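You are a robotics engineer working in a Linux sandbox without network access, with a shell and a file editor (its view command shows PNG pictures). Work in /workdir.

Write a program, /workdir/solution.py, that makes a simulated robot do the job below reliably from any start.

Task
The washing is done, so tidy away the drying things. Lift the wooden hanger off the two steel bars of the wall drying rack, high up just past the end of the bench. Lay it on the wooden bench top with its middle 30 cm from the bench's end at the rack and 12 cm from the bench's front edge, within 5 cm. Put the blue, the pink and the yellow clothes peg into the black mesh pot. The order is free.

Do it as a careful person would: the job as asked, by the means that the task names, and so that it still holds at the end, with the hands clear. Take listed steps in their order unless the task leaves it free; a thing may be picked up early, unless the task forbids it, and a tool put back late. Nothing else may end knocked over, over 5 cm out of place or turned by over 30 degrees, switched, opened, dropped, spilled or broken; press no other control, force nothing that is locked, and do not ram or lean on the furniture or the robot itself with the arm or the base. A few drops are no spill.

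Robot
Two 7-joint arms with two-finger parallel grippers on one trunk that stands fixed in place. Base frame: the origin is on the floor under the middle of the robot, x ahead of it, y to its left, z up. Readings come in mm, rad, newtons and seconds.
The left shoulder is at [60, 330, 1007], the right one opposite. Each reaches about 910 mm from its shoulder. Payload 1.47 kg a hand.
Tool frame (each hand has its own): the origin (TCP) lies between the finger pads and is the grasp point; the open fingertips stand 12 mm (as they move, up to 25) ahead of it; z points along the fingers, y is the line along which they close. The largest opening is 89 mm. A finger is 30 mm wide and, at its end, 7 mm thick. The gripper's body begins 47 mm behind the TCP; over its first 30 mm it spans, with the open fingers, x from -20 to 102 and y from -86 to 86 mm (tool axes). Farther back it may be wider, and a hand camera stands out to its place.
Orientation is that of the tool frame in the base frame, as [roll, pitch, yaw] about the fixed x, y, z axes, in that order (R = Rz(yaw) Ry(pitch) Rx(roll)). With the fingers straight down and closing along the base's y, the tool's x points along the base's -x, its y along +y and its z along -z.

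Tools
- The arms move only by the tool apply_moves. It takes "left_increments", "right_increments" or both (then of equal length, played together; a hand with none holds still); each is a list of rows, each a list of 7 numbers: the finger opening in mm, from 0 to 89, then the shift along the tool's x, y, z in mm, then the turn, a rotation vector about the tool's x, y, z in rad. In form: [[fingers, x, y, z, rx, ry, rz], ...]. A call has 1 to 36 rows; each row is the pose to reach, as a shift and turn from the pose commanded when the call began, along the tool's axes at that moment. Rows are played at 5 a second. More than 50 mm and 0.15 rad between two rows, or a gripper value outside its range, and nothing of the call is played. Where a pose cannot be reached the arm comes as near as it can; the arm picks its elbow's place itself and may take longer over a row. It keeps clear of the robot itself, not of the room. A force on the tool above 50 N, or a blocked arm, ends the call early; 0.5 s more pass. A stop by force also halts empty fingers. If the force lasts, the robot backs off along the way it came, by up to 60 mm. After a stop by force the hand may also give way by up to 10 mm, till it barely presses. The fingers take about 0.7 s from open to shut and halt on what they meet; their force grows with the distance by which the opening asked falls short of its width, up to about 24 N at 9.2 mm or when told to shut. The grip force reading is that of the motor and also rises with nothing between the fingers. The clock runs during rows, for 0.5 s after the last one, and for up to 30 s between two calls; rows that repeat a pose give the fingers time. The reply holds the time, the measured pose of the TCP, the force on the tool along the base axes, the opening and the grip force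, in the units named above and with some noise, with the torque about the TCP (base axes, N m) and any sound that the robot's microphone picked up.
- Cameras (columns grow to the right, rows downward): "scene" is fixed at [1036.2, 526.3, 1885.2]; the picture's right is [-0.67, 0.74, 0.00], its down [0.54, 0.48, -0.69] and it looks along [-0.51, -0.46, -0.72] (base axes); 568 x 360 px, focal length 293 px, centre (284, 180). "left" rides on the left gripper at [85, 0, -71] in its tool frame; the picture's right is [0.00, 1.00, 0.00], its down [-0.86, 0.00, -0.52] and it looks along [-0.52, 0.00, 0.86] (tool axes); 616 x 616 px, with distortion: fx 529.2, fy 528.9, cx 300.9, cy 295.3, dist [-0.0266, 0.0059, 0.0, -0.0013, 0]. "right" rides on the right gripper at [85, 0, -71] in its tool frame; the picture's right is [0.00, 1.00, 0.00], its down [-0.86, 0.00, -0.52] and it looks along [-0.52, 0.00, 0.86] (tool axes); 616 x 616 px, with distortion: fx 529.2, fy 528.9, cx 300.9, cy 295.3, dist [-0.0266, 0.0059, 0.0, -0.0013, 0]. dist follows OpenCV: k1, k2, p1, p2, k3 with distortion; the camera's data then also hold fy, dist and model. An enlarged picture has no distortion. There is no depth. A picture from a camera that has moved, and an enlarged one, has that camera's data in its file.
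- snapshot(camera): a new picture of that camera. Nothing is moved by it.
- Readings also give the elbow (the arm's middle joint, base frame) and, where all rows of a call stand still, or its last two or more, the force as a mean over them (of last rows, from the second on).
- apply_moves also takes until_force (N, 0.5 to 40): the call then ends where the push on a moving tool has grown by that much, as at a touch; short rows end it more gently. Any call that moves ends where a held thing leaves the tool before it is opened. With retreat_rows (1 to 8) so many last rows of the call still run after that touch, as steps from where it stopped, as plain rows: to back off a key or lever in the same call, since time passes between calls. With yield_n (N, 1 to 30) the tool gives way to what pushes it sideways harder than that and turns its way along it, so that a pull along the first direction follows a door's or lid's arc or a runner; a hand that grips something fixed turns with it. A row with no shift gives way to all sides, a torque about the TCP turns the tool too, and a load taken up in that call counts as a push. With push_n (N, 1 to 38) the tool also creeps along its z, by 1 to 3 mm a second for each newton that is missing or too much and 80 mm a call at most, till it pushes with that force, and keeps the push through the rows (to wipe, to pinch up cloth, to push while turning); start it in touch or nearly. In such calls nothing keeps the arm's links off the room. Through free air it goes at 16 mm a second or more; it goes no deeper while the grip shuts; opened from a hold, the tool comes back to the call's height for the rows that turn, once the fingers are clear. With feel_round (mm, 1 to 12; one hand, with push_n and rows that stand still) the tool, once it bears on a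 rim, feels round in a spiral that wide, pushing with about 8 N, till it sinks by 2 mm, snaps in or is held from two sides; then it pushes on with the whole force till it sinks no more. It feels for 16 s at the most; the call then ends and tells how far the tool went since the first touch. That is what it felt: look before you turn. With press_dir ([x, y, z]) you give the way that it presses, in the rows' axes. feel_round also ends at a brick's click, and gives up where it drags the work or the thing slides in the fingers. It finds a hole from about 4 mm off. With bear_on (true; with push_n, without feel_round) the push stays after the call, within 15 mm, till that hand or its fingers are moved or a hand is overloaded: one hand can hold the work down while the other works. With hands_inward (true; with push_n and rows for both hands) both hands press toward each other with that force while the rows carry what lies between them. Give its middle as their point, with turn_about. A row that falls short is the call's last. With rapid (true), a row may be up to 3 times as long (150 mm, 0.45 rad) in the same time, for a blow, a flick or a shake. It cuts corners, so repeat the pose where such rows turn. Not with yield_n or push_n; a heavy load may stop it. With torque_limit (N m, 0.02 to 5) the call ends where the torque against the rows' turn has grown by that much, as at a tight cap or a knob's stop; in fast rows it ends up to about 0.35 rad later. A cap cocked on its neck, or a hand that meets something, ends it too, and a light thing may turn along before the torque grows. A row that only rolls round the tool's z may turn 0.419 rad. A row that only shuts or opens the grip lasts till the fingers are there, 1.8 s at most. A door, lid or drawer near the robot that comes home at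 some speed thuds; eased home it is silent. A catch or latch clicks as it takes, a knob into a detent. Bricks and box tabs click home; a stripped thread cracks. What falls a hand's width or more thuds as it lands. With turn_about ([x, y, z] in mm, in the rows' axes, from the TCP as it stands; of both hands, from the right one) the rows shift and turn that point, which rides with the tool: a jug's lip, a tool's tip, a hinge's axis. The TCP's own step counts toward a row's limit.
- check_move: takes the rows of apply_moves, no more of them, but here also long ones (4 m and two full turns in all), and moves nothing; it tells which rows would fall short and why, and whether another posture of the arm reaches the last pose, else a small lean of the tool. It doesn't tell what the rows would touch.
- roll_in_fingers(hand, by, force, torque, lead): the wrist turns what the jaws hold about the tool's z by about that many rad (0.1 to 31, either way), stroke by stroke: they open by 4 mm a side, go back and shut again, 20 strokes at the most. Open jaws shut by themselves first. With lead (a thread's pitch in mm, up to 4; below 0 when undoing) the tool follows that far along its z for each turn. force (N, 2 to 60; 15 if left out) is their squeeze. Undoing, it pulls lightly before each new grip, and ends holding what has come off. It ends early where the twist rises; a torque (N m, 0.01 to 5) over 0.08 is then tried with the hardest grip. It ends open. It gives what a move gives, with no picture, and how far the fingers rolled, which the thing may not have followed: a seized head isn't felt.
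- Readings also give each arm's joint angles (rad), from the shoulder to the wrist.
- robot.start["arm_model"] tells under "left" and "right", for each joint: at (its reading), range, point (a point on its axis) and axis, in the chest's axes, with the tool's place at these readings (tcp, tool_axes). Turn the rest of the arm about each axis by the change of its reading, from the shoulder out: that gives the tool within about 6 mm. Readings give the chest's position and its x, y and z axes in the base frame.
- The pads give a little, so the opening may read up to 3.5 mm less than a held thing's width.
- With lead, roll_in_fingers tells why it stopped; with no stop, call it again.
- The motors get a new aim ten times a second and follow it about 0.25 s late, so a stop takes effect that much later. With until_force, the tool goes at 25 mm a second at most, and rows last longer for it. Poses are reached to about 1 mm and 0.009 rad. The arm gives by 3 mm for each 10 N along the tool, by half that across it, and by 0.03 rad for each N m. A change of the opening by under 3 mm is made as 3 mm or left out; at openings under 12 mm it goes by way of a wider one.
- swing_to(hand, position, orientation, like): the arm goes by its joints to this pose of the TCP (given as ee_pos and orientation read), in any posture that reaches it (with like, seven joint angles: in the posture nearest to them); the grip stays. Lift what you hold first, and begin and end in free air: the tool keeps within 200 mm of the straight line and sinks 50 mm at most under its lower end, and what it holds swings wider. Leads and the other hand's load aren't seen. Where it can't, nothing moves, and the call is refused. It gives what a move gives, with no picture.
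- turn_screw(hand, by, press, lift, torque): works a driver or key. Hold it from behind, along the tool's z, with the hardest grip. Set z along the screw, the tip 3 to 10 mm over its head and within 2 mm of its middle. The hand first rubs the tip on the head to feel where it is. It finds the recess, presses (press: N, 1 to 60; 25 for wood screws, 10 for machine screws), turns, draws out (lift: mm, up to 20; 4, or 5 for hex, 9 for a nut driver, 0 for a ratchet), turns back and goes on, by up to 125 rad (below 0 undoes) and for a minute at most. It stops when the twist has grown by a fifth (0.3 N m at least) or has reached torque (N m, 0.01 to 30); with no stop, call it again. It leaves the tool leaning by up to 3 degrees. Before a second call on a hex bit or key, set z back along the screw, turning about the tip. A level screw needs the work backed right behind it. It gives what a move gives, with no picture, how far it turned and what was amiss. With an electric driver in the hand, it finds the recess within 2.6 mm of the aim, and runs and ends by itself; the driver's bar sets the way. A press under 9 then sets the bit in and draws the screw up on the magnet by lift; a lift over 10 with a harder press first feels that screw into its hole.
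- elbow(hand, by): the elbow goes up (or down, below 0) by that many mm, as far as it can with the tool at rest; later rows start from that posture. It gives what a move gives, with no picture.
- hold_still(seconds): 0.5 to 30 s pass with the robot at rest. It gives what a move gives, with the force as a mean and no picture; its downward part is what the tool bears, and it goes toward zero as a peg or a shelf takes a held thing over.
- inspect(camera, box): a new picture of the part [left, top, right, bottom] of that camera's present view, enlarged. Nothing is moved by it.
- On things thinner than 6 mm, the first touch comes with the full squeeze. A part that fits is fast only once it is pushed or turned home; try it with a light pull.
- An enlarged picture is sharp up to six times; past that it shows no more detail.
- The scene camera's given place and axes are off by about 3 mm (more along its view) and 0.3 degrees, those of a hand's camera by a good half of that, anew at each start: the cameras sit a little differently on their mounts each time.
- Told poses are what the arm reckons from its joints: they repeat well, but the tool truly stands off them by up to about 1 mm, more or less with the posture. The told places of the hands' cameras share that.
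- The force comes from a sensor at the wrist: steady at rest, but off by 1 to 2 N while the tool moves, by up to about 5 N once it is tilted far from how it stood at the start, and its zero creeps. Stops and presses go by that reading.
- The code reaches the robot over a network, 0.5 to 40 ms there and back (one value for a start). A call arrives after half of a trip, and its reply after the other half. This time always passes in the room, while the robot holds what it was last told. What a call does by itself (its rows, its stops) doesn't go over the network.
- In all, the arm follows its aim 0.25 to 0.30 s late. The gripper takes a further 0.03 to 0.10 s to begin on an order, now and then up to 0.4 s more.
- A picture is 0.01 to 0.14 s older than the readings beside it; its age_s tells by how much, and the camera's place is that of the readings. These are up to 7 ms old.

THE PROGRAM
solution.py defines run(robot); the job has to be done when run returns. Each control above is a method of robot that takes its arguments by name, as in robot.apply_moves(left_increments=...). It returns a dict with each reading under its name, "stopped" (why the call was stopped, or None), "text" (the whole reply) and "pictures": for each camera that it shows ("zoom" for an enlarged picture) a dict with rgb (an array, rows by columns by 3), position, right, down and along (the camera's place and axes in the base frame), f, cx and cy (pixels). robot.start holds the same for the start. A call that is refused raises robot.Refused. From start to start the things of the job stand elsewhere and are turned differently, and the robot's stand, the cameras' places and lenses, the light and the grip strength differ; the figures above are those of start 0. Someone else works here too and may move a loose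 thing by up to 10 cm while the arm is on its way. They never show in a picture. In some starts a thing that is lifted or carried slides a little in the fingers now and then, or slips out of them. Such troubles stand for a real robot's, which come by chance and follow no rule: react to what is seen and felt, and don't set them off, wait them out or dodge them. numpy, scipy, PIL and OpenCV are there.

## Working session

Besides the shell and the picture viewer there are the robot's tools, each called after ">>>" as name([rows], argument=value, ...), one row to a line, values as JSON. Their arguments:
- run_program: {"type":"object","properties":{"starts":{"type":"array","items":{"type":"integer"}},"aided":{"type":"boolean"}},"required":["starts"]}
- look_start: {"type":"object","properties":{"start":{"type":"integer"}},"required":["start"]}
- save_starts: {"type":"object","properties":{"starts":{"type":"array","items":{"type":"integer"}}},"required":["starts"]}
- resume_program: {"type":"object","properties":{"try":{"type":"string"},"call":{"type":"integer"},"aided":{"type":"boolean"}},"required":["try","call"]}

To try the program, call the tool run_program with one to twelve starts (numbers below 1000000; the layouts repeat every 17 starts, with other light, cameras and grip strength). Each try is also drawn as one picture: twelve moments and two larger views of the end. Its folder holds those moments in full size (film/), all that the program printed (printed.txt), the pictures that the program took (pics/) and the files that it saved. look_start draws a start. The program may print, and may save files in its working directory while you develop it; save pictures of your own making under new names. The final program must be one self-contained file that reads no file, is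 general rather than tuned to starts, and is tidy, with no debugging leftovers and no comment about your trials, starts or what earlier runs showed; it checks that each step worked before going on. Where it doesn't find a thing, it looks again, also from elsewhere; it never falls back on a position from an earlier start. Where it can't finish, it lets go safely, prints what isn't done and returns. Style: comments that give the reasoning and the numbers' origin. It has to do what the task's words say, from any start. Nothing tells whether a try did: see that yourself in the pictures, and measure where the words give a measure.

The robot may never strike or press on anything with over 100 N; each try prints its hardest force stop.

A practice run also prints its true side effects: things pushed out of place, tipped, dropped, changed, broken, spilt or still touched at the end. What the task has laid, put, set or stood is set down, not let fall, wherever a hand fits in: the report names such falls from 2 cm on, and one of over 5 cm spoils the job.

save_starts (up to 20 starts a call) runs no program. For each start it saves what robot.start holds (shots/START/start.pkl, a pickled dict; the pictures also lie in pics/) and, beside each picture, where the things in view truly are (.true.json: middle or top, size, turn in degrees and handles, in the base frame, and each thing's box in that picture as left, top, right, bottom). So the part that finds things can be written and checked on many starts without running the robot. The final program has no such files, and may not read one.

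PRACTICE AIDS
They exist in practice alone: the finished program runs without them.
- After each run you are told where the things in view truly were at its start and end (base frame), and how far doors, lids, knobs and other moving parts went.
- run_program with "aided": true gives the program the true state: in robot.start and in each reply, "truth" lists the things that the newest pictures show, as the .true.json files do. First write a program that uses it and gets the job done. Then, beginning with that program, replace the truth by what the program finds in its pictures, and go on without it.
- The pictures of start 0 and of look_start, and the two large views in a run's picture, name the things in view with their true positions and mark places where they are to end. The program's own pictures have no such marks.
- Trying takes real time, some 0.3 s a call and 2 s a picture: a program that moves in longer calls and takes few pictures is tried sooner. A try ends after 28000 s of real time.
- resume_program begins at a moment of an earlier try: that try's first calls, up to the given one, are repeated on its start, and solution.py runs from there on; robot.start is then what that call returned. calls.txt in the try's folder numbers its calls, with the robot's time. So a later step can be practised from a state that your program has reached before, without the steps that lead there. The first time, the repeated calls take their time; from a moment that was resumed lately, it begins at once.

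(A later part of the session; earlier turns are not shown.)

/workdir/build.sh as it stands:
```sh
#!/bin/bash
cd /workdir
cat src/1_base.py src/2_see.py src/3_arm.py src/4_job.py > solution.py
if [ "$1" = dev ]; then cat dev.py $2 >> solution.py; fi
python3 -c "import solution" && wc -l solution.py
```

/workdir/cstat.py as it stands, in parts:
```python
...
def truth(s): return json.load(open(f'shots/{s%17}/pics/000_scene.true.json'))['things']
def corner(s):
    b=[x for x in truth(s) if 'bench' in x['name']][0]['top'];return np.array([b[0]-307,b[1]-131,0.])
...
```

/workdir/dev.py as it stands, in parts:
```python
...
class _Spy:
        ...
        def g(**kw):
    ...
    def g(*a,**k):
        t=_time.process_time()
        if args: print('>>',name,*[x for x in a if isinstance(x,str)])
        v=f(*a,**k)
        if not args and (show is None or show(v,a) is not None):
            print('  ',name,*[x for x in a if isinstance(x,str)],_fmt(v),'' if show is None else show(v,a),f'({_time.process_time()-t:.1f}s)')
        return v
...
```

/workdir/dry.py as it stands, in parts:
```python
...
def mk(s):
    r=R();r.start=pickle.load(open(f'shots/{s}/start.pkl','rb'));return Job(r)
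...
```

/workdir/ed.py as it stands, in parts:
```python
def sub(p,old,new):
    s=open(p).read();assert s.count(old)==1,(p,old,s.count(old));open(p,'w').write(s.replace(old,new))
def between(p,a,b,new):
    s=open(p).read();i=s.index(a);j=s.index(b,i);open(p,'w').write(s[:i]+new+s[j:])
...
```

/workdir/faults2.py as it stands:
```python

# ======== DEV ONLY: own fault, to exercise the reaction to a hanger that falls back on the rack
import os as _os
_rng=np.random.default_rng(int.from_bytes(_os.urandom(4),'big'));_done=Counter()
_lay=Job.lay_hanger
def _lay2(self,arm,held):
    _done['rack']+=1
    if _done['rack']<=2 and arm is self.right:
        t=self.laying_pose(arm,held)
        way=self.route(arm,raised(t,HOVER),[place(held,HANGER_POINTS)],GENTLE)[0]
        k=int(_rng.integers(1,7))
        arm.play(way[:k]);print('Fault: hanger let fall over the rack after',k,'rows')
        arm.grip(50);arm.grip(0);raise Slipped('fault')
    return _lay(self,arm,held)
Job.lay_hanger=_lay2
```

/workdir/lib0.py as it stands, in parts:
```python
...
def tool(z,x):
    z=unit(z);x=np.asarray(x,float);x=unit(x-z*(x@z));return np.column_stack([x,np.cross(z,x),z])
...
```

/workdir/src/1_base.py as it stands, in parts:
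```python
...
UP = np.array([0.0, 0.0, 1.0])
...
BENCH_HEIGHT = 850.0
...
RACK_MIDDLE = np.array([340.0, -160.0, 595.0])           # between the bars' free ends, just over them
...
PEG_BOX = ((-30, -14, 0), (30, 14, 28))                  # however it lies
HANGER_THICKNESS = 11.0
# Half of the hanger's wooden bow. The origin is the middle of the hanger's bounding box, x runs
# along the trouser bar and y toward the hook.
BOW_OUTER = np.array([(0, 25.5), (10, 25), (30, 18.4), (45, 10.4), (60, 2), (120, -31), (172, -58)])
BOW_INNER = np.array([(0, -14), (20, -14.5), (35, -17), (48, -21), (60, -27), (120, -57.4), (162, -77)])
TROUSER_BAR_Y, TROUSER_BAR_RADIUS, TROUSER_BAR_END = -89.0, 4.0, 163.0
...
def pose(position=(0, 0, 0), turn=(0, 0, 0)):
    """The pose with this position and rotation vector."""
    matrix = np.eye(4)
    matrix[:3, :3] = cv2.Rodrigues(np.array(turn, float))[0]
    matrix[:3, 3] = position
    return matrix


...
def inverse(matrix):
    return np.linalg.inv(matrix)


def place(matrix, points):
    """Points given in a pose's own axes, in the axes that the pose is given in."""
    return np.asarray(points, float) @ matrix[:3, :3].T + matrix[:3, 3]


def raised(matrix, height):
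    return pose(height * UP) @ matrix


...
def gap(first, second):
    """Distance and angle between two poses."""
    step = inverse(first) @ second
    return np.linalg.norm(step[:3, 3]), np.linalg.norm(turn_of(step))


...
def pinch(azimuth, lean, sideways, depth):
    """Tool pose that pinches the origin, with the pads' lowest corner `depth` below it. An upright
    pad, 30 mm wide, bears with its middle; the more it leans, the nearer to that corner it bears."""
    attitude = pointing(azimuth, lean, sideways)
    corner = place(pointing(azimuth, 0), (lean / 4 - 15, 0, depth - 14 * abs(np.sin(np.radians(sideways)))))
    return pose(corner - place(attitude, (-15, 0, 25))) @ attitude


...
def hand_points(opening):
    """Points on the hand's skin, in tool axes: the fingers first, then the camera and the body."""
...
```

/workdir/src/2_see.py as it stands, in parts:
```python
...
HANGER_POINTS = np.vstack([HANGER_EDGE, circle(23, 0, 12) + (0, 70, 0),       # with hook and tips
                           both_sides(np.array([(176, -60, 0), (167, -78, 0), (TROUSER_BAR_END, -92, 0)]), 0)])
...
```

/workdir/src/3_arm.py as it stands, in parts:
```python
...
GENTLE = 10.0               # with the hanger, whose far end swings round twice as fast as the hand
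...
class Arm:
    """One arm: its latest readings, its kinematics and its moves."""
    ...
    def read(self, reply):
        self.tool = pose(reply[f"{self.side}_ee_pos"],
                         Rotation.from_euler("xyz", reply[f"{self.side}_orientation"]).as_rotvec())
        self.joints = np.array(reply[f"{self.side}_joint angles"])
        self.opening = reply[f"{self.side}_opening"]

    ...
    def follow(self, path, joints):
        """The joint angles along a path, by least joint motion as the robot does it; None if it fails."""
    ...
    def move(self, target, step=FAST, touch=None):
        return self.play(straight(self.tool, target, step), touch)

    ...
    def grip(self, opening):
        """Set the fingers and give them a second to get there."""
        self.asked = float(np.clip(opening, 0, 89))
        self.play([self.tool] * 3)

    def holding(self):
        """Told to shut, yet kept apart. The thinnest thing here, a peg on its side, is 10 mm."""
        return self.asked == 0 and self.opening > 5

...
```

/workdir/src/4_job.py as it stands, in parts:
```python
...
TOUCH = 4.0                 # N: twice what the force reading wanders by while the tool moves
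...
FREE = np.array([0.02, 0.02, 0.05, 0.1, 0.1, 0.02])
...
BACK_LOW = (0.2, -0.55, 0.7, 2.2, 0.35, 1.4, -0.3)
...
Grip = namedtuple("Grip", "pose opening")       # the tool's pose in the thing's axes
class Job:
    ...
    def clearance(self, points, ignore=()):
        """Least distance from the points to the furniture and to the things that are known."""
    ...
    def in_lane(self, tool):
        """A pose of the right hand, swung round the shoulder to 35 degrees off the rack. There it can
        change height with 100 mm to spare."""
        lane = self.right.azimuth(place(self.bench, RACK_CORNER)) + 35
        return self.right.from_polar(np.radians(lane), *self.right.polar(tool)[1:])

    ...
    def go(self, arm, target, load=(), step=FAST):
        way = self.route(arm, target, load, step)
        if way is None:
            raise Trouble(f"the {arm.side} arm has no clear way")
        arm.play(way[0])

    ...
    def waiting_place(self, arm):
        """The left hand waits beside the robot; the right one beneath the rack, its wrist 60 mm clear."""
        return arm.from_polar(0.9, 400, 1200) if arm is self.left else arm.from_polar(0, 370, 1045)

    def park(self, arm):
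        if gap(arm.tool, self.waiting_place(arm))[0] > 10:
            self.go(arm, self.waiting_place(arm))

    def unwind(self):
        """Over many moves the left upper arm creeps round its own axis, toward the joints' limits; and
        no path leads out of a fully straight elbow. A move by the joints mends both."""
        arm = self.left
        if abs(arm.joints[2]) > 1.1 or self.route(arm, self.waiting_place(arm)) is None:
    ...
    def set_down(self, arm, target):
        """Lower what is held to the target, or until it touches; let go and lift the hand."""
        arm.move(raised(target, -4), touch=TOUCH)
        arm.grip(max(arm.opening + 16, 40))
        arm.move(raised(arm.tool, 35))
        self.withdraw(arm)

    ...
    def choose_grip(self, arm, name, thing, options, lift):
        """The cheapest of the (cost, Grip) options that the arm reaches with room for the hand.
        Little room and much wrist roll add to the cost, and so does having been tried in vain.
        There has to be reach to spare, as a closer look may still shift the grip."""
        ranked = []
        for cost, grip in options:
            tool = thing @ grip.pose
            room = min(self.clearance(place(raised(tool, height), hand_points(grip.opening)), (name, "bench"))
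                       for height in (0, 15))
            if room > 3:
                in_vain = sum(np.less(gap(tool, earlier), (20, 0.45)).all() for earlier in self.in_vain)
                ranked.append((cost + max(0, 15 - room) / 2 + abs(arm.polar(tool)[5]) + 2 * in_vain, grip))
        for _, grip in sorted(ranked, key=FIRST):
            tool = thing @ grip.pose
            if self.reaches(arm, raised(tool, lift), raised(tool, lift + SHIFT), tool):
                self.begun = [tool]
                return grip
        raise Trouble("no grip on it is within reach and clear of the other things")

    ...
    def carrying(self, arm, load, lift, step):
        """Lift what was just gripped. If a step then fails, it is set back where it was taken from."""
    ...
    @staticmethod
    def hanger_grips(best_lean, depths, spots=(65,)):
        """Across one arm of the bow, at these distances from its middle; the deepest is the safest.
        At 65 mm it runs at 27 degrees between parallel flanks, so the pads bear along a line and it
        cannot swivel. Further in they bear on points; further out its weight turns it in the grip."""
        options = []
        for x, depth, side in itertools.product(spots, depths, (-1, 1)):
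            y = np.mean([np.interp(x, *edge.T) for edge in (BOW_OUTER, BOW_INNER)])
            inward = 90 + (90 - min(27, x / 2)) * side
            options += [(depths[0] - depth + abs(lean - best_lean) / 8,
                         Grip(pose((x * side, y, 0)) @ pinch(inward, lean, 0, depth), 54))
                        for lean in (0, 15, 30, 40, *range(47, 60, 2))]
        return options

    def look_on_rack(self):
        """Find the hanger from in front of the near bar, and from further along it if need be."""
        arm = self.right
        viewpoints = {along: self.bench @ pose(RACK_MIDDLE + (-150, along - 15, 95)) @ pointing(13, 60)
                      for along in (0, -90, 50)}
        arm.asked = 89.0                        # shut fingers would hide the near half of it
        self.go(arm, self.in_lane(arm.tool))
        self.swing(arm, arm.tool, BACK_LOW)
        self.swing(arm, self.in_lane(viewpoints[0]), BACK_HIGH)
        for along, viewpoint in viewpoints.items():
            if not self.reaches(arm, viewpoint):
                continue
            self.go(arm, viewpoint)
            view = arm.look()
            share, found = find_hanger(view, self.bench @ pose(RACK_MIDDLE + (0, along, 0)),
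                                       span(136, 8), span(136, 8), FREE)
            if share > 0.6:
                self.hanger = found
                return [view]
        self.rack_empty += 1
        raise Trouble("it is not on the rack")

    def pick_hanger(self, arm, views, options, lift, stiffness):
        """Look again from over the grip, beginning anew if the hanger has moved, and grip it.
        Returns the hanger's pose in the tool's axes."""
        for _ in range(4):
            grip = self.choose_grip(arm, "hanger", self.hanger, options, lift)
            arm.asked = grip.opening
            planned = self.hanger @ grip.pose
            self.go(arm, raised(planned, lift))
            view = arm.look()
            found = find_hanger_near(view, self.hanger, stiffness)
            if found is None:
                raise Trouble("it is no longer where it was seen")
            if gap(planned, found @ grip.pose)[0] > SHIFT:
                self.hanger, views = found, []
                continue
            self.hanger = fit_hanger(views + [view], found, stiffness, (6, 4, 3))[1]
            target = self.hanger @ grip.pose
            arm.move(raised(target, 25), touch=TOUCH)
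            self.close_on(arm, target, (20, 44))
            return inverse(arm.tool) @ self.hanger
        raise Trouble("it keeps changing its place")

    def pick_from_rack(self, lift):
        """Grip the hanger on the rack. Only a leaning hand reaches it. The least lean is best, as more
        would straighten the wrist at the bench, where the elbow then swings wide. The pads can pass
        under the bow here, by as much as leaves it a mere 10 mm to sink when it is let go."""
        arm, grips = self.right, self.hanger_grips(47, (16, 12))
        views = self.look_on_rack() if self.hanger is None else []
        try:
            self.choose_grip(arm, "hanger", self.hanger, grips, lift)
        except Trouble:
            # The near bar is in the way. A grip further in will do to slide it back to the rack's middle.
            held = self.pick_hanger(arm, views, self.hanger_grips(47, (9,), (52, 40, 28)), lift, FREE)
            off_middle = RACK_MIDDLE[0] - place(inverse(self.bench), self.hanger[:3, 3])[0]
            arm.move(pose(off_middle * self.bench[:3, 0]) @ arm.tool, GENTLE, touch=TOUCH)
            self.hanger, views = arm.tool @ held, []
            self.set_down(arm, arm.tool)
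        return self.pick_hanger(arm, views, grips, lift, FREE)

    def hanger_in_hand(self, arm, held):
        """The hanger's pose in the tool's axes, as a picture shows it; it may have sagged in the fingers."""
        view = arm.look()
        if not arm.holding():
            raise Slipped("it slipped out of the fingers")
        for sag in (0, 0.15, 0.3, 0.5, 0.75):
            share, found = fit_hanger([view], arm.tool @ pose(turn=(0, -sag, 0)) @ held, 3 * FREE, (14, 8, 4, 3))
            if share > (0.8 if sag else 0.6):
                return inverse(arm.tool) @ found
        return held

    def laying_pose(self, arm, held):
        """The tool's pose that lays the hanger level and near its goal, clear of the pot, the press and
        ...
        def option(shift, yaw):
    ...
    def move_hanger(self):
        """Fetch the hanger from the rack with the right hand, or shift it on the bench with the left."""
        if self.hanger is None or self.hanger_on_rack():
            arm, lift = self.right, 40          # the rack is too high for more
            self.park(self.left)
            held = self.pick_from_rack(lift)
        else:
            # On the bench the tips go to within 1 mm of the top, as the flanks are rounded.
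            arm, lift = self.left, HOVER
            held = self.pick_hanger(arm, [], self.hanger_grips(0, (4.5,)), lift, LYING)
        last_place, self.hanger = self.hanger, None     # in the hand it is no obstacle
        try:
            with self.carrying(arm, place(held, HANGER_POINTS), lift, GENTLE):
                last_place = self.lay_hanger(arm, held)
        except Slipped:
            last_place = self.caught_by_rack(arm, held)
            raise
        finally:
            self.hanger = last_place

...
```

```bash
cd /workdir; sed -n '/>> move_hanger/,$p' runs/032_start6002/log.txt | grep -v "fit_hanger\|find_pot" | cut -c1-200 | tail -62
```

```text
   find_hanger (1.00, [ 434.6 -290.6 1441.1] rot[-10.5   1.1 -43.9])   TRUE wooden hanger [433.0, -292.0, 1443.0] yaw-44.0 tilt11 err[ 1.6  1.4 -1.9] (0.1s)
The hanger: fault.
>> move_hanger
   choose_grip hanger ([-41.1  -1.7  17.2] rot[180. -57.  14.], 54)  (0.5s)
      [85] t169.7 r n5 [ 405.9 -261.2 1499.2] op54.0 F[-0.2, 0.3, 0.1] q[-0.339, -0.209, 0.815, 0.904, -0.705, 1.826, 0.543] 
      [86] snap right
   find_hanger (0.99, [ 434.9 -291.3 1441.1] rot[-10.2   0.8 -43.9])   TRUE wooden hanger [433.0, -292.0, 1443.0] yaw-44.0 tilt11 err[ 1.9  0.7 -1.9] (0.1s)
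      [87] t171.4 r n3 [ 406.8 -262.1 1484. ] op54.0 F[-0.5, -0.1, 0.3] q[-0.286, -0.298, 0.672, 1.056, -0.609, 1.735, 0.552] 
      [88] t173.4 r n3 [ 406.6 -261.8 1458.5] op54.0 F[-0.2, 0.3, 0.1] q[-0.225, -0.417, 0.555, 1.272, -0.543, 1.616, 0.585] 
      [89] t175.2 r n5 [ 406.5 -261.9 1458.8] op36.7 F[-0.1, 0.2, 0.3] q[-0.227, -0.417, 0.555, 1.272, -0.543, 1.614, 0.585] 
      [90] t177.0 r n5 [ 422.6 -276.9 1458.5] op36.7 F[-0.2, 0.0, 0.1] q[-0.229, -0.396, 0.522, 1.279, -0.543, 1.576, 0.567] 
>> set_down
      [91] t178.1 r n3 [ 422.5 -276.7 1458.3] op36.7 F[-0.3, 0.3, 0.2] q[-0.227, -0.403, 0.518, 1.288, -0.543, 1.567, 0.565] stopped in row 3 (right hand): the force on the tool changed by as much as 
      [92] t179.9 r n5 [ 422.5 -276.7 1458.3] op52.7 F[-0.5, 0.2, 0.4] q[-0.225, -0.403, 0.518, 1.288, -0.543, 1.567, 0.565] 
      [93] t181.1 r n3 [ 422.3 -277.2 1493.4] op52.7 F[-0.2, 0.2, 0.0] q[-0.291, -0.258, 0.661, 1.019, -0.637, 1.71, 0.531] 
   choose_grip hanger ([-75.9 -20.7  11.4] rot[180. -51.  27.], 54)  (0.2s)
      [94] t183.0 r n5 [ 383.6 -265.9 1497.3] op52.7 F[-0.5, -0.8, 0.2] q[-0.22, -0.227, 0.59, 0.834, -0.457, 1.868, 0.335] 
      [95] snap right
   find_hanger (1.00, [ 453.4 -304.1 1440.3] rot[-10.8   0.5 -43.8])   TRUE wooden hanger [451.0, -306.0, 1443.0] yaw-44.0 tilt11 err[ 2.4  1.9 -2.7] (0.1s)
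      [96] t184.8 r n3 [ 386.3 -266.  1480.1] op52.7 F[-0.2, 0.0, 0.4] q[-0.187, -0.325, 0.485, 1.018, -0.389, 1.772, 0.335] 
      [97] t186.8 r n3 [ 386.3 -264.9 1455.7] op52.7 F[-0.3, 0.2, 0.2] q[-0.145, -0.438, 0.403, 1.23, -0.335, 1.66, 0.354] 
      [98] t188.6 r n5 [ 386.2 -265.  1455.9] op29.5 F[-0.3, -0.3, 0.9] q[-0.145, -0.436, 0.403, 1.229, -0.335, 1.66, 0.354] 
      [99] t190.5 r n7 [ 386.  -264.6 1495.6] op29.5 F[-0.5, 0.1, -0.3] q[-0.223, -0.232, 0.592, 0.852, -0.461, 1.855, 0.339] 
   laying_pose [565.3  91.9 875.6] rot[-179.8  -51.1   72. ]  (1.1s)
      [100] t193.8 r n7 [ 372.3 -217.  1495.3] op29.5 F[-0.4, 0.0, -0.4] q[-0.171, -0.244, 0.63, 0.846, -0.407, 1.85, 0.318] 
Fault: hanger let fall over the rack after 5 rows
      [101] t195.6 r n5 [ 372.3 -217.  1495.4] op49.7 F[-0.4, 0.0, 0.5] q[-0.171, -0.244, 0.63, 0.846, -0.407, 1.85, 0.318] 
      [102] t197.6 r n5 [ 372.3 -217.  1495.4] op0.0 F[-0.5, -0.1, 0.2] q[-0.171, -0.244, 0.63, 0.846, -0.407, 1.85, 0.318] 
      [103] t199.6 r n5 [ 372.3 -217.  1495.4] op54.0 F[-0.4, 0.0, 0.4] q[-0.171, -0.244, 0.63, 0.846, -0.407, 1.85, 0.318] 
      [104] snap right
   find_hanger (1.00, [ 443.3 -248.3 1438.7] rot[-15.1   3.2 -35.1])   TRUE wooden hanger [442.0, -249.0, 1441.0] yaw-35.0 tilt15 err[ 1.3  0.7 -2.3] (0.1s)
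The hanger: fault.
>> move_hanger
The hanger: no grip on it is within reach and clear of the other things.
>> survey
      [105] t205.5 r n24 [ 270.7  -26.9 1044.3] op54.0 F[-0.4, -0.2, 0.5] q[0.443, -0.417, 0.431, 2.185, 0.173, 1.344, -0.169] 
      [106] t208.5 r n12 [ 429.6 -330.5 1045.1] op54.0 F[-0.4, 0.0, 0.3] q[-0.012, -0.37, 0.009, 2.185, 0.002, 1.33, 0.0] 
      [107] t213.6 l n22 [ 373.8   50.5 1274.5] op32.0 F[0.5, 0.1, 1.4] q[0.195, -0.511, 0.316, 1.801, 0.3, 1.304, -0.269] 
      [108] snap left
      [109] t215.6 l n7 [ 480.5  157.2 1275.6] op32.0 F[0.7, 0.1, 1.0] q[0.143, -0.328, 0.086, 1.67, 0.311, 1.332, -0.552] 
      [110] snap left
      [111] t217.7 l n7 [ 585.1  263.1 1275.2] op32.0 F[0.8, 0.2, 1.0] q[0.052, -0.005, -0.096, 1.33, 0.393, 1.44, -0.799] 
      [112] snap left
      [113] t220.6 l n11 [ 680.8  343.7 1275.3] op32.0 F[0.2, 0.8, 1.4] q[0.093, 0.232, -0.15, 1.07, 0.049, 1.293, -0.024] 
      [114] snap left
   find_hanger (0.00, [ 605.2 -128.1  855.5] rot[ 0.   0.  25.2])  (0.3s)
   find_hanger (0.00, [824.1 263.2 855.5] rot[  0.    0.  -44.7])  (0.3s)
   find_hanger (0.00, [628.7 321.7 855.5] rot[  0.    0.  155.2])  (0.3s)
   find_hanger (0.00, [775.1  47.6 855.5] rot[ 0.   0.  59.3])  (0.3s)
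>> move_hanger
      [115] t227.6 l n19 [ 307.9  643.3 1199.9] op32.0 F[0.8, 0.3, 0.1] q[-0.309, -0.197, -0.494, 1.545, -0.094, 1.77, 0.082] 
      [116] t231.0 r n14 [ 206.8    8.1 1045.4] op88.7 F[-0.4, -0.5, 0.6] q[0.548, -0.44, 0.503, 2.183, 0.209, 1.351, -0.195] 
      [117] t232.1 SWING r n1 [206.8, 7.9, 1045.8] q[0.251, -0.536, 0.717, 2.173, 0.346, 1.396, -0.325] like[0.24, -0.55, 0.73, 2.18, 0.36, 1.4, -0.33] None
      [118] t234.5 SWING r n1 [171.9, -74.7, 1540.4] q[0.155, -0.463, 0.773, 0.843, -0.365, 1.801, 0.548] like[0.18, -0.45, 0.78, 0.84, -0.39, 1.81, 0.56] None
      [119] t237.2 r n10 [ 319.5 -225.6 1538.4] op88.7 F[-0.3, 0.3, 0.6] q[-0.367, -0.354, 0.841, 0.833, -0.637, 1.871, 0.658] 
      [120] snap right
   find_hanger (0.99, [ 444.1 -248.8 1438.8] rot[-15.5   2.3 -35.2])   TRUE wooden hanger [442.0, -249.0, 1441.0] yaw-35.0 tilt15 err[ 2.1  0.2 -2.2] (0.3s)
The hanger: no grip on it is within reach and clear of the other things.
>> survey
      [121] t242.5 r n24 [ 178.3  -59.6 1456.4] op88.7 F[-0.7, -0.1, 0.9] q[1.868, -0.283, 0.075, 1.133, -1.049, 2.117, 0.894] 
Stopped: the right arm fell short by 423 mm and 1.04 rad.
Not done: the hanger does not lie at its place.
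```

```bash
cd /workdir && cat dry.py; grep -h "find_hanger (\(1\|0.[6-9]\)" runs/032_start7010/log.txt runs/032_start7007/log.txt | cut -c1-190
```

```text
import sys,pickle,time,glob
exec(''.join(open(f).read() for f in sorted(glob.glob('src/*.py'))))
from cstat import truth,corner
np.set_printoptions(precision=2,suppress=True,linewidth=200)
class R:
    class Refused(Exception): pass
def play(self,path,touch=None):
    q=self.follow(path,self.joints)
    if q is None: raise Trouble('short')
    qs=np.array([self.joints]+q);self.jump=max(getattr(self,'jump',0),np.abs(np.diff(qs,axis=0)).max())
    self.joints=q[-1];self.tool=path[-1];self.opening=self.asked if self.asked else 24;return False
Arm.play=play
def mk(s):
    r=R();r.start=pickle.load(open(f'shots/{s}/start.pkl','rb'));return Job(r)
def reach(a): p=a.chain(a.joints)[1];return round(np.linalg.norm(p[4]-p[1]))
if __name__=='__main__':
 Arm.look=lambda s:None
 for s in map(int,sys.argv[1:]):
  j=mk(s);T=truth(s);t0=time.time();L,Rt=j.left,j.right;o=f'{s:2d}'
  try:
    o+=f' views{len(j.sweep(SURVEY))}';j.bench=pose(corner(s)+850*UP,(0,0,-np.pi/4));j.park(Rt)
    j.pot=pose([t for t in T if t['name']=='pen pot'][0]['centre'][:2]+[850])
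    j.pegs={c:Peg(pose(t['centre'][:2]+[850],(0,0,np.radians(t['yaw']))),PEG_FLAT) for c,t in zip(COLOURS,[t for t in T if t['name']=='clothes peg'])}
    for c in COLOURS:
        G=j.peg_grips();g=j.choose_grip(L,c,j.pegs[c].pose,G,HOVER);cost=[k for k,x in G if x is g][0];p=j.pegs.pop(c);t=p.pose@g.pose
        j.go(L,raised(t,HOVER));L.move(t);L.opening=24;L.asked=0;L.move(raised(t,HOVER))
        ol=PEG_FLAT.inside*(1.07,1.1,1);load=place(inverse(g.pose),np.vstack([ol,ol*(1,1,0)]))
        for lean in (0,10,20,30,40):
            tg,d=j.in_pot(load,lean)
            if j.reaches(L,raised(tg,d+70),tg,load=[load]):break
        else: o+=' POTFAIL'
        j.go(L,raised(tg,d+70),[load]);j.look_down(j.pot[:3,3],300);o+=f' [c{cost:.0f} l{lean} d{d}]'
    j.park(L);v=j.bench@pose(RACK_MIDDLE+(-150,-15,95))@pointing(13,60);j.go(Rt,j.in_lane(Rt.tool));Rt.tool=j.in_lane(v);Rt.joints=Rt.follow([Rt.tool]*3,np.array(ELBOW_BACK))[-1];j.go(Rt,v);o+=f' look r{reach(Rt)} {Rt.joints}'
    H=j.hanger=j.bench@pose((334.5,-153,594),(np.radians(-9.7),0,0));G=j.hanger_grips(47,(16,12));g=j.choose_grip(Rt,'hanger',H,G,40);cost=[k for k,x in G if x is g][0]
    t=H@g.pose;Rt.asked=54;j.go(Rt,raised(t,40));o+=f' grip c{cost:.1f} r{reach(Rt)}';Rt.move(t);o+=f' room{j.clearance(Rt.links(Rt.joints))-55:.0f}';Rt.move(raised(t,40));j.hanger=None;held=inverse(g.pose)
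    o+=f' load{j.room(Rt,Rt.tool,Rt.joints,[place(held,HANGER_POINTS)]):.0f}'
    lp=j.laying_pose(Rt,held);e=inverse(j.bench)@lp@held;o+=f' lay {e[:3,3].round()} {np.degrees(heading(e)):.0f}'
    j.go(Rt,raised(lp,HOVER),[place(held,HANGER_POINTS)]);Rt.move(lp);o+=f' q6 {Rt.joints[5]:.2f}';j.hanger=lp@held;Rt.asked=54;j.withdraw(Rt);j.park(Rt);o+=f' views{len(j.sweep(SURVEY+WIDER_SURVEY))}'
  except Trouble as e: o+=f' TROUBLE {e}'
  print(o,f'jump {L.jump:.2f} {getattr(Rt,"jump",0):.2f} t{time.time()-t0:.0f}')
   find_hanger (1.00, [ 362.9 -379.8 1441.8] rot[-13.1   2.  -45.5])   TRUE wooden hanger [361.0, -381.0, 1444.0] yaw-45.0 tilt10 err[ 1.9  1.2 -2.2] (0.2s)
   find_hanger (1.00, [ 361.3 -379.5 1442.4] rot[-10.8   1.1 -45.3])   TRUE wooden hanger [361.0, -381.0, 1444.0] yaw-45.0 tilt10 err[ 0.3  1.5 -1.6] (0.1s)
   find_hanger (1.00, [ 365.7 -321.3 1437.9] rot[-17.6   3.5 -31.3])   TRUE wooden hanger [364.0, -322.0, 1441.0] yaw-31.0 tilt15 err[ 1.7  0.7 -3.1] (0.1s)
   find_hanger (1.00, [ 365.6 -321.1 1440.1] rot[-17.5   3.7 -31.1])   TRUE wooden hanger [364.0, -322.0, 1441.0] yaw-31.0 tilt15 err[ 1.6  0.9 -0.9] (0.3s)
   find_hanger (1.00, [ 365.4 -321.  1440. ] rot[-17.2   3.6 -31.1])   TRUE wooden hanger [364.0, -322.0, 1441.0] yaw-31.0 tilt15 err[ 1.4  1.  -1. ] (0.3s)
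   find_hanger (1.00, [ 365.2 -320.9 1440. ] rot[-16.6   3.3 -31. ])   TRUE wooden hanger [364.0, -322.0, 1441.0] yaw-31.0 tilt15 err[ 1.2  1.1 -1. ] (0.2s)
   find_hanger (1.00, [ 365.7 -321.  1439.9] rot[-17.1   3.5 -31. ])   TRUE wooden hanger [364.0, -322.0, 1441.0] yaw-31.0 tilt15 err[ 1.7  1.  -1.1] (0.2s)
   find_hanger (1.00, [ 365.1 -321.1 1439. ] rot[-16.1   2.5 -31.2])   TRUE wooden hanger [364.0, -322.0, 1441.0] yaw-31.0 tilt15 err[ 1.1  0.9 -2. ] (0.1s)
   find_hanger (1.00, [ 401.6 -355.2 1437.1] rot[-17.    0.7 -30.9])   TRUE wooden hanger [401.0, -356.0, 1440.0] yaw-30.0 tilt14 err[ 0.6  0.8 -2.9] (0.1s)
   find_hanger (1.00, [ 404.4 -333.5 1435.9] rot[-18.4   1.  -27.6])   TRUE wooden hanger [404.0, -335.0, 1438.0] yaw-27.0 tilt16 err[ 0.4  1.5 -2.1] (0.1s)
   find_hanger (1.00, [ 397.3 -343.9 1445.5] rot[-10.    0.6 -45. ])   TRUE wooden hanger [397.0, -345.0, 1444.0] yaw-45.0 tilt10 err[0.3 1.1 1.5] (0.2s)
   find_hanger (1.00, [ 397.3 -344.3 1445.8] rot[ -8.8   0.7 -44.9])   TRUE wooden hanger [397.0, -345.0, 1444.0] yaw-45.0 tilt10 err[0.3 0.7 1.8] (0.1s)
   find_hanger (1.00, [ 397.9 -315.6 1445. ] rot[-10.5   1.3 -42.3])   TRUE wooden hanger [397.0, -317.0, 1443.0] yaw-42.0 tilt12 err[0.9 1.4 2. ] (0.1s)
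   find_hanger (0.99, [ 398.1 -315.5 1444.4] rot[-10.7   0.9 -42.3])   TRUE wooden hanger [397.0, -317.0, 1443.0] yaw-42.0 tilt12 err[1.1 1.5 1.4] (0.1s)
   find_hanger (1.00, [ 423.1 -338.5 1444.5] rot[-10.8   0.2 -42.3])   TRUE wooden hanger [422.0, -339.0, 1442.0] yaw-42.0 tilt11 err[1.1 0.5 2.5] (0.1s)
   find_hanger (1.00, [ 426.1 -288.8 1440.5] rot[-16.6   1.8 -35.4])   TRUE wooden hanger [426.0, -290.0, 1439.0] yaw-35.0 tilt17 err[0.1 1.2 1.5] (0.1s)
   find_hanger (0.98, [ 426.2 -289.  1440.5] rot[-17.1   1.3 -35.5])   TRUE wooden hanger [426.0, -290.0, 1439.0] yaw-35.0 tilt17 err[0.2 1.  1.5] (0.3s)
   find_hanger (0.98, [ 426.1 -289.1 1440.5] rot[-16.8   1.1 -35.5])   TRUE wooden hanger [426.0, -290.0, 1439.0] yaw-35.0 tilt17 err[0.1 0.9 1.5] (0.2s)
   find_hanger (0.98, [ 426.1 -289.3 1440.5] rot[-16.7   1.1 -35.4])   TRUE wooden hanger [426.0, -290.0, 1439.0] yaw-35.0 tilt17 err[0.1 0.7 1.5] (0.2s)
```

```bash
cd /workdir && ls runs/032_start6002; tail -4 runs/032_start6002/calls.txt | cut -c1-900; echo; grep -n "r n\|SWING r" runs/032_start7007/log.txt | tail -32 | cut -c1-170
```

```text
calls.txt
film
film.png
log.txt
looks.pkl
pics
printed.txt
solution.py
118 234.5 s swing_to
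119 237.2 s apply_moves
120 237.2 s snapshot
121 242.5 s apply_moves

169:      [91] t176.5 r n3 [ 393.7 -311.  1462.7] op35.1 F[0.3, 0.2, 0.4] q[-0.077, -0.403, 0.36, 1.232, -0.531, 1.681, 0.473] stopped in row 2 (right hand): the force on
170:      [92] t178.5 r n5 [ 393.7 -311.  1462.7] op51.3 F[0.1, 0.0, 0.2] q[-0.077, -0.403, 0.36, 1.232, -0.531, 1.681, 0.473] 
171:      [93] t179.7 r n3 [ 393.9 -310.8 1497.7] op51.3 F[0.3, 0.0, 0.3] q[-0.131, -0.239, 0.49, 0.927, -0.623, 1.833, 0.429] 
173:      [94] t181.4 r n5 [ 353.6 -302.3 1500.2] op54.0 F[0.4, 0.1, 0.4] q[-0.033, -0.335, 0.319, 0.941, -0.407, 1.847, 0.243] 
178:      [96] t183.2 r n3 [ 354.7 -300.9 1483.8] op54.0 F[0.0, 0.0, 0.4] q[-0.009, -0.431, 0.276, 1.124, -0.386, 1.751, 0.264] 
179:      [97] t185.2 r n3 [ 354.6 -300.9 1460.2] op54.0 F[0.1, -0.1, 0.2] q[0.016, -0.518, 0.237, 1.292, -0.361, 1.677, 0.288] 
180:      [98] t187.2 r n5 [ 354.7 -300.8 1460.3] op29.2 F[0.3, 0.4, 0.5] q[0.016, -0.518, 0.237, 1.292, -0.361, 1.677, 0.288] 
181:      [99] t189.1 r n7 [ 355.1 -300.9 1500. ] op29.2 F[0.3, 0.1, -0.4] q[-0.04, -0.339, 0.326, 0.951, -0.408, 1.836, 0.246] 
183:      [100] t192.4 r n6 [ 348.7 -261.8 1499.9] op29.2 F[0.2, -0.1, -0.3] q[0.005, -0.356, 0.354, 0.965, -0.363, 1.817, 0.225] 
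185:      [101] t194.1 r n5 [ 348.7 -261.8 1499.9] op50.5 F[0.3, -0.2, 0.4] q[0.005, -0.356, 0.354, 0.965, -0.363, 1.817, 0.225] 
186:      [102] t196.1 r n5 [ 348.7 -261.8 1499.9] op0.0 F[0.2, -0.2, 0.4] q[0.005, -0.356, 0.354, 0.965, -0.363, 1.817, 0.225] 
187:      [103] t198.1 r n5 [ 348.7 -261.8 1499.9] op54.0 F[0.2, -0.1, 0.2] q[0.005, -0.356, 0.354, 0.965, -0.363, 1.817, 0.225] 
195:      [105] t204.1 r n24 [ 280.1  -32.6 1045. ] op54.0 F[0.4, -0.1, 0.2] q[0.469, -0.405, 0.382, 2.183, 0.157, 1.339, -0.145] 
196:      [106] t207.1 r n12 [ 429.3 -330.3 1046.5] op54.0 F[0.3, 0.0, 0.3] q[0.028, -0.375, -0.023, 2.185, -0.009, 1.328, 0.009] 
217:      [116] t229.9 r n14 [ 222.3    1.9 1045.7] op88.8 F[0.2, -0.1, 0.2] q[0.557, -0.426, 0.459, 2.182, 0.188, 1.347, -0.175] 
218:      [117] t231.2 SWING r n1 [222.2, 1.6, 1045.5] q[0.229, -0.522, 0.703, 2.173, 0.335, 1.391, -0.312] like[0.21, -0.53, 0.72, 2.17, 0.34, 1.39, -0.32] None
219:      [118] t233.3 SWING r n1 [163.7, -117.4, 1540.8] q[0.339, -0.572, 0.527, 0.986, -0.288, 1.754, 0.461] like[0.36, -0.57, 0.53, 0.99, -0.31, 1.76, 0.47] None
220:      [119] t236.1 r n11 [ 287.3 -261.7 1538.8] op88.8 F[0.2, 0.0, 0.1] q[-0.145, -0.469, 0.567, 0.979, -0.609, 1.838, 0.618] 
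226:      [121] t242.4 r n24 [ 219.5    2.1 1045.4] op88.8 F[0.3, -0.1, 0.5] q[0.778, -0.391, 0.286, 2.185, 0.113, 1.337, -0.101] 
227:      [122] t245.7 r n14 [ 430.  -329.5 1044.1] op88.8 F[0.4, 0.1, 0.2] q[0.264, -0.379, -0.222, 2.185, -0.079, 1.33, 0.077] 
248:      [132] t268.0 r n14 [ 222.3    2.3 1043.7] op88.8 F[0.2, 0.2, 0.2] q[0.761, -0.386, 0.297, 2.183, 0.115, 1.337, -0.105] 
249:      [133] t269.5 SWING r n1 [222.4, 2.2, 1044.2] q[0.229, -0.513, 0.705, 2.169, 0.332, 1.393, -0.309] like[0.21, -0.52, 0.72, 2.17, 0.34, 1.39, -0.32] None
250:      [134] t271.8 SWING r n1 [163.4, -117.1, 1540.3] q[0.344, -0.576, 0.524, 0.993, -0.288, 1.751, 0.463] like[0.36, -0.57, 0.53, 0.99, -0.31, 1.76, 0.47] None
251:      [135] t274.6 r n11 [ 287.6 -262.5 1539.1] op88.8 F[0.2, 0.1, 0.3] q[-0.154, -0.461, 0.576, 0.965, -0.613, 1.848, 0.613] 
257:      [137] t280.7 r n24 [ 220.8    3.8 1045.2] op88.8 F[0.4, 0.0, 0.1] q[0.78, -0.386, 0.283, 2.18, 0.112, 1.333, -0.103] 
258:      [138] t284.1 r n14 [ 429.3 -330.9 1045.9] op88.8 F[0.1, 0.2, 0.3] q[0.264, -0.384, -0.222, 2.183, -0.084, 1.333, 0.073] 
279:      [148] t306.5 r n14 [ 222.8    2.9 1045. ] op88.8 F[0.3, 0.2, 0.1] q[0.761, -0.389, 0.297, 2.182, 0.112, 1.333, -0.106] 
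280:      [149] t307.9 SWING r n1 [222.3, 3.4, 1045.3] q[0.23, -0.517, 0.705, 2.169, 0.332, 1.388, -0.311] like[0.21, -0.53, 0.72, 2.17, 0.34, 1.39, -0.32] None
281:      [150] t310.9 SWING r n1 [164.4, -116.2, 1538.9] q[0.339, -0.574, 0.525, 0.995, -0.284, 1.752, 0.463] like[0.36, -0.57, 0.53, 0.99, -0.31, 1.76, 0.47] None
282:      [151] t314.5 r n11 [ 287.5 -262.7 1541.1] op88.8 F[0.2, 0.2, 0.2] q[-0.154, -0.457, 0.574, 0.955, -0.609, 1.847, 0.611] 
288:      [153] t320.6 r n24 [ 220.4    2.2 1044.9] op88.8 F[0.0, -0.1, 0.4] q[0.78, -0.391, 0.283, 2.183, 0.112, 1.337, -0.106] 
289:      [154] t323.9 r n14 [ 429.4 -331.  1045.4] op88.8 F[0.0, 0.0, 0.3] q[0.265, -0.386, -0.225, 2.187, -0.084, 1.328, 0.082] 
```

View /workdir/runs/032_start6002/film.png

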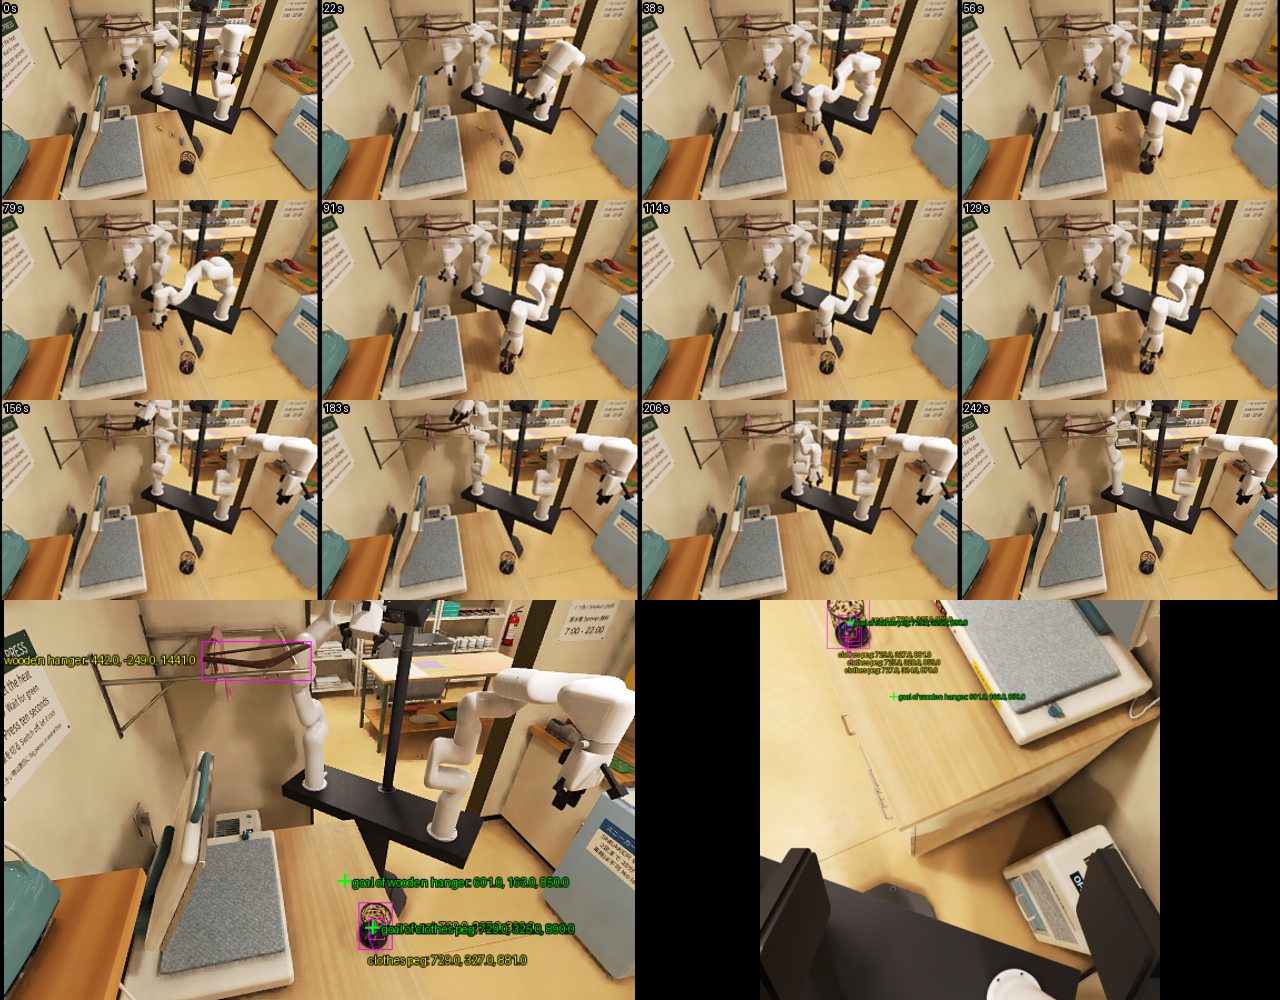

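```bash
cd /workdir && cp -r src src_032 && cat ed.py && python3 - <<'EOF'
exec(open('ed.py').read())
between(J,'    def pick_from_rack(self, lift):','    def hanger_in_hand(','''    def recentre_on_rack(self, views, lift):
        """Put a hanger that lies where its bow cannot be gripped back in the rack's middle. It is taken by
        the trouser bar, which is always clear of the rack, and kept within 8 mm of the steel bars."""
        arm = self.right
        middle = self.bench @ pose(RACK_MIDDLE, (HANGER_TILT, 0, 0))
        grips = [(abs(x) / 40 + abs(lean - 47) / 8, Grip(pose((x, TROUSER_BAR_Y, 0)) @ pinch(0, lean, 0, 12), 36))
                 for x in range(-80, 1, 20) for lean in range(35, 64, 4)]
        grips = [option for option in grips if arm.follow([raised(middle @ option[1].pose, lift)], arm.joints)]
        held = self.pick_hanger(arm, views, grips, lift, FREE, (3, 12))
        with self.carrying(arm, place(held, HANGER_POINTS), 8, GENTLE):
            arm.move(raised(middle, 8) @ inverse(held), GENTLE, touch=TOUCH)
            self.hanger = raised(arm.tool, -8) @ held
            self.set_down(arm, raised(arm.tool, -8))

    def pick_from_rack(self, lift):
        """Grip the hanger on the rack. Only a leaning hand reaches it. The least lean is best, as more
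        would straighten the wrist at the bench, where the elbow then swings wide. The pads can pass
        under the bow here, by as much as leaves it a mere 10 mm to sink when it is let go."""
        arm, grips = self.right, self.bow_grips(47, (16, 12))
        views = self.look_on_rack() if self.hanger is None else []
        try:
            self.choose_grip(arm, "hanger", self.hanger, grips, lift)
        except Trouble:
            self.recentre_on_rack(views, lift)
            views = []
        return self.pick_hanger(arm, views, grips, lift, FREE)

''')
between(J,'    def hanger_grips(','    def look_on_rack(','''    def bow_grips(best_lean, depths):
        """Across one arm of the bow, 65 mm from its middle; the deepest grip is the safest. There it runs
        at 27 degrees between parallel flanks, so the pads bear along a line and it cannot swivel.
        Further in they bear on points; further out its weight turns it in the grip."""
        y = np.mean([np.interp(65, *edge.T) for edge in (BOW_OUTER, BOW_INNER)])
        return [(depths[0] - depth + abs(lean - best_lean) / 8,
                 Grip(pose((65 * side, y, 0)) @ pinch(90 + (90 - 27) * side, lean, 0, depth), 54))
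                for depth in depths for side in (-1, 1) for lean in (0, 15, 30, 40, *range(47, 60, 2))]

''')
sub(J,'self.hanger_grips(0, (4.5,))','self.bow_grips(0, (4.5,))')
sub(J,'def pick_hanger(self, arm, views, options, lift, stiffness):','def pick_hanger(self, arm, views, options, lift, stiffness, widths=(20, 44)):')
sub(J,'self.close_on(arm, target, (20, 44))','self.close_on(arm, target, widths)')
sub(B,'HANGER_THICKNESS = 11.0\n','HANGER_THICKNESS = 11.0\nHANGER_TILT = np.radians(-10)                            # on the rack its hook sinks to the bearing arm\n')
sub(A,'''The thinnest thing here, a peg on its side, is 10 mm."""
        return self.asked == 0 and self.opening > 5''','''The thinnest thing here, the trouser bar, reads 4.5 mm or more."""
        return self.asked == 0 and self.opening > 3''')
sub(J,'''    def park(self, arm):
        if gap(''','''    def park(self, arm):
        """From the rack's level the right arm comes down as it went up, by its joints; on a path
        its elbow may swing round and jam it."""
        if arm is self.right and arm.tool[2, 3] > BENCH_HEIGHT + RACK_MIDDLE[2]:
            with suppress(Trouble):
                self.go(arm, self.in_lane(arm.tool))
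            self.swing(arm, self.in_lane(self.waiting_place(arm)), BACK_LOW)
        if gap(''')
EOF
./build.sh
cat > trc.py <<'EOF'
import re,sys
ARGS=sys.argv[1:];sys.argv=sys.argv[:1]
exec(open('dry.py').read().split("if __name__")[0])
from multiprocessing import Pool
cv2.setNumThreads(1)
def swing(self,target,like): self.joints=np.array(like);self.tool=target
Arm.swing=swing;Arm.look=lambda s:None
def trial(c):
    global find_hanger,find_hanger_near,fit_hanger
    s,d,a,yaw=c
    j=mk(s);T=truth(s);Rt=j.right
    j.bench=pose(corner(s)+850*UP+(3,-3,0),(0,0,-np.pi/4))
    j.pot=pose([t for t in T if t['name']=='pen pot'][0]['centre'][:2]+[850])
    tilt=np.interp(a,(-153,-130,-110,-94,-80),(10,11.5,15,17,18));z=np.interp(a,(-153,-130,-110,-94,-80),(594,593,591,589,587))
    H=pose(corner(s)+850*UP,(0,0,-np.pi/4))@pose((d,a,z),(0,0,np.radians(yaw)))@pose(turn=(np.radians(-tilt),0,0))
    find_hanger=lambda *x:(1,H);find_hanger_near=lambda v,h,s:h;fit_hanger=lambda v,h,*x:(1,h)
    o=[];worst=[999]
    def close_on(arm,target,w):
        arm.move(target);arm.asked=0;g=inverse(j.hanger)@target;c=place(g,(-15,0,25));o.append(f'{"bar" if w[0]<10 else "bow"}{c[0]:.0f}/{np.degrees(np.arccos(-g[2,2])):.0f}')
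    j.close_on=close_on
    try:
        j.park(Rt);held=j.pick_from_rack(40);j.hanger=None;Rt.move(raised(Rt.tool,40))
        j.laying_pose(Rt,held)
    except Trouble as e: o.append('!!'+str(e)[:14])
    return f'{" ".join(o):22s}'
if __name__=='__main__':
    P=Pool(2);D=(270,290,315,335,375)
    for s in map(int,ARGS[0].split(',')):
        for a,yaw in eval(ARGS[1]):
            print(f'{s:2d} a{a:4d} y{yaw:3d}','|'.join(P.map(trial,[(s,d,a,yaw) for d in D],1)),flush=True)
EOF
time python3 trc.py 1,3,7,16 "[(-153,0),(-115,12),(-90,18),(-200,-10)]"
```

```text
def sub(p,old,new):
    s=open(p).read();assert s.count(old)==1,(p,old,s.count(old));open(p,'w').write(s.replace(old,new))
def between(p,a,b,new):
    s=open(p).read();i=s.index(a);j=s.index(b,i);open(p,'w').write(s[:i]+new+s[j:])
B,E,A,J='src/1_base.py','src/2_see.py','src/3_arm.py','src/4_job.py'
1303 solution.py
 1 a-153 y  0 bar-1/55 bow-67/51    |bar-1/55 bow-67/51    |bar-1/55 bow-67/51    |bow-67/51             |bow-67/51             
 1 a-115 y 12 bow-66/57             |bar-1/55 bow-67/51    |bar-1/55 bow-67/51    |bow-67/51             |bow-67/51             
 1 a -90 y 18 bow-66/57             |bar-1/55 bow-67/51    |bar-1/55 bow-67/51    |bow-67/53             |bow-67/53             
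 1 a-200 y-10 bar-1/55 bow-67/51    |bar-1/55 bow-67/51    |bar-1/55 bow-67/51    |bow-67/51             |bow-67/51             
 3 a-153 y  0 bar-2/51 bow-67/49    |bar-2/51 bow-67/49    |bar-2/51 bow-67/49    |bow-67/49             |bow-67/49             
 3 a-115 y 12 bow-66/57             |bar-2/51 bow-67/49    |bar-2/51 bow-67/49    |bow-67/49             |bow-67/49             
 3 a -90 y 18 bow-66/57             |bar-2/51 bow-67/49    |bar-2/51 bow-67/49    |bow-67/49             |bow-67/49             
 3 a-200 y-10 bar-2/51 bow-67/49    |bar-2/51 bow-67/49    |bar-2/51 bow-67/49    |bow-67/49             |bow-67/49             
 7 a-153 y  0 bar-2/51 bow-68/47    |bar-3/47 bow-68/47    |bar-3/47 bow-68/47    |bow-68/47             |bow-68/47             
 7 a-115 y 12 bow-66/57             |bar-3/47 bow-68/47    |bar-3/47 bow-68/47    |bow-68/47             |bow-68/47             
 7 a -90 y 18 bow-66/57             |bar-2/51 bow-68/47    |bar-3/47 bow-68/47    |bow-68/47             |bow-67/49             
 7 a-200 y-10 bar-2/51 bow-68/47    |bar-3/47 bow-68/47    |bar-3/47 bow-68/47    |bow-68/47             |bow-68/47             
16 a-153 y  0 bar-3/47 bow-68/47    |bar-3/47 bow-68/47    |bar-3/47 bow-68/47    |bow-68/47             |bow-68/47             
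16 a-115 y 12 bow-66/57             |bar-3/47 bow-68/47    |bar-2/51 bow-68/47    |bow-68/47             |bow-68/47             
16 a -90 y 18 bow-66/57             |bar-2/51 bow-68/47    |bar-2/51 bow-68/47    |bow-68/47             |bow-67/49             
16 a-200 y-10 bar-3/47 bow-68/47    |bar-3/47 bow-68/47    |bar-3/47 bow-68/47    |bow-68/47             |bow-68/47             
real	1m30.465s
user	2m41.382s
sys	0m0.225s
```

```bash
cd /workdir && python3 - <<'EOF'
exec(open('ed.py').read())
sub(J,'''            room = min(self.clearance(place(raised(tool, height), hand_points(grip.opening)), (name, "bench"))
                       for height in (0, 15))
''','''            wide, narrow = hand_points(grip.opening), hand_points(grip.opening / 2)
            swept = np.vstack([place(raised(tool, 15), wide), place(tool, wide), place(tool, narrow)])
            room = self.clearance(swept, (name, "bench"))
''')
EOF
./build.sh; python3 trc.py 1,7 "[(-153,0),(-115,12),(-90,18)]"
sed -i 's/<=2 and arm/<=1 and arm/; s/integers(1,7)/integers(2,7)/' faults2.py; ./build.sh dev faults2.py
```

```text
1304 solution.py
 1 a-153 y  0 bar-1/55 bow-67/51    |bar-1/55 bow-67/51    |bar-1/55 bow-67/51    |bow-67/51             |bow-67/51             
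 1 a-115 y 12 bar-1/55 bow-67/51    |bar-1/55 bow-67/51    |bar-1/55 bow-67/51    |bow-67/51             |bow-67/51             
 1 a -90 y 18 bar-1/55 bow-67/51    |bar-1/55 bow-67/51    |bar-1/55 bow-67/51    |bow-67/53             |bow-67/53             
 7 a-153 y  0 bar-2/51 bow-68/47    |bar-3/47 bow-68/47    |bar-3/47 bow-68/47    |bow-68/47             |bow-68/47             
 7 a-115 y 12 bar-2/51 bow-68/47    |bar-3/47 bow-68/47    |bar-3/47 bow-68/47    |bow-68/47             |bow-68/47             
 7 a -90 y 18 bar-2/51 bow-68/47    |bar-2/51 bow-68/47    |bar-3/47 bow-68/47    |bow-68/47             |bow-67/49             
1387 solution.py
```

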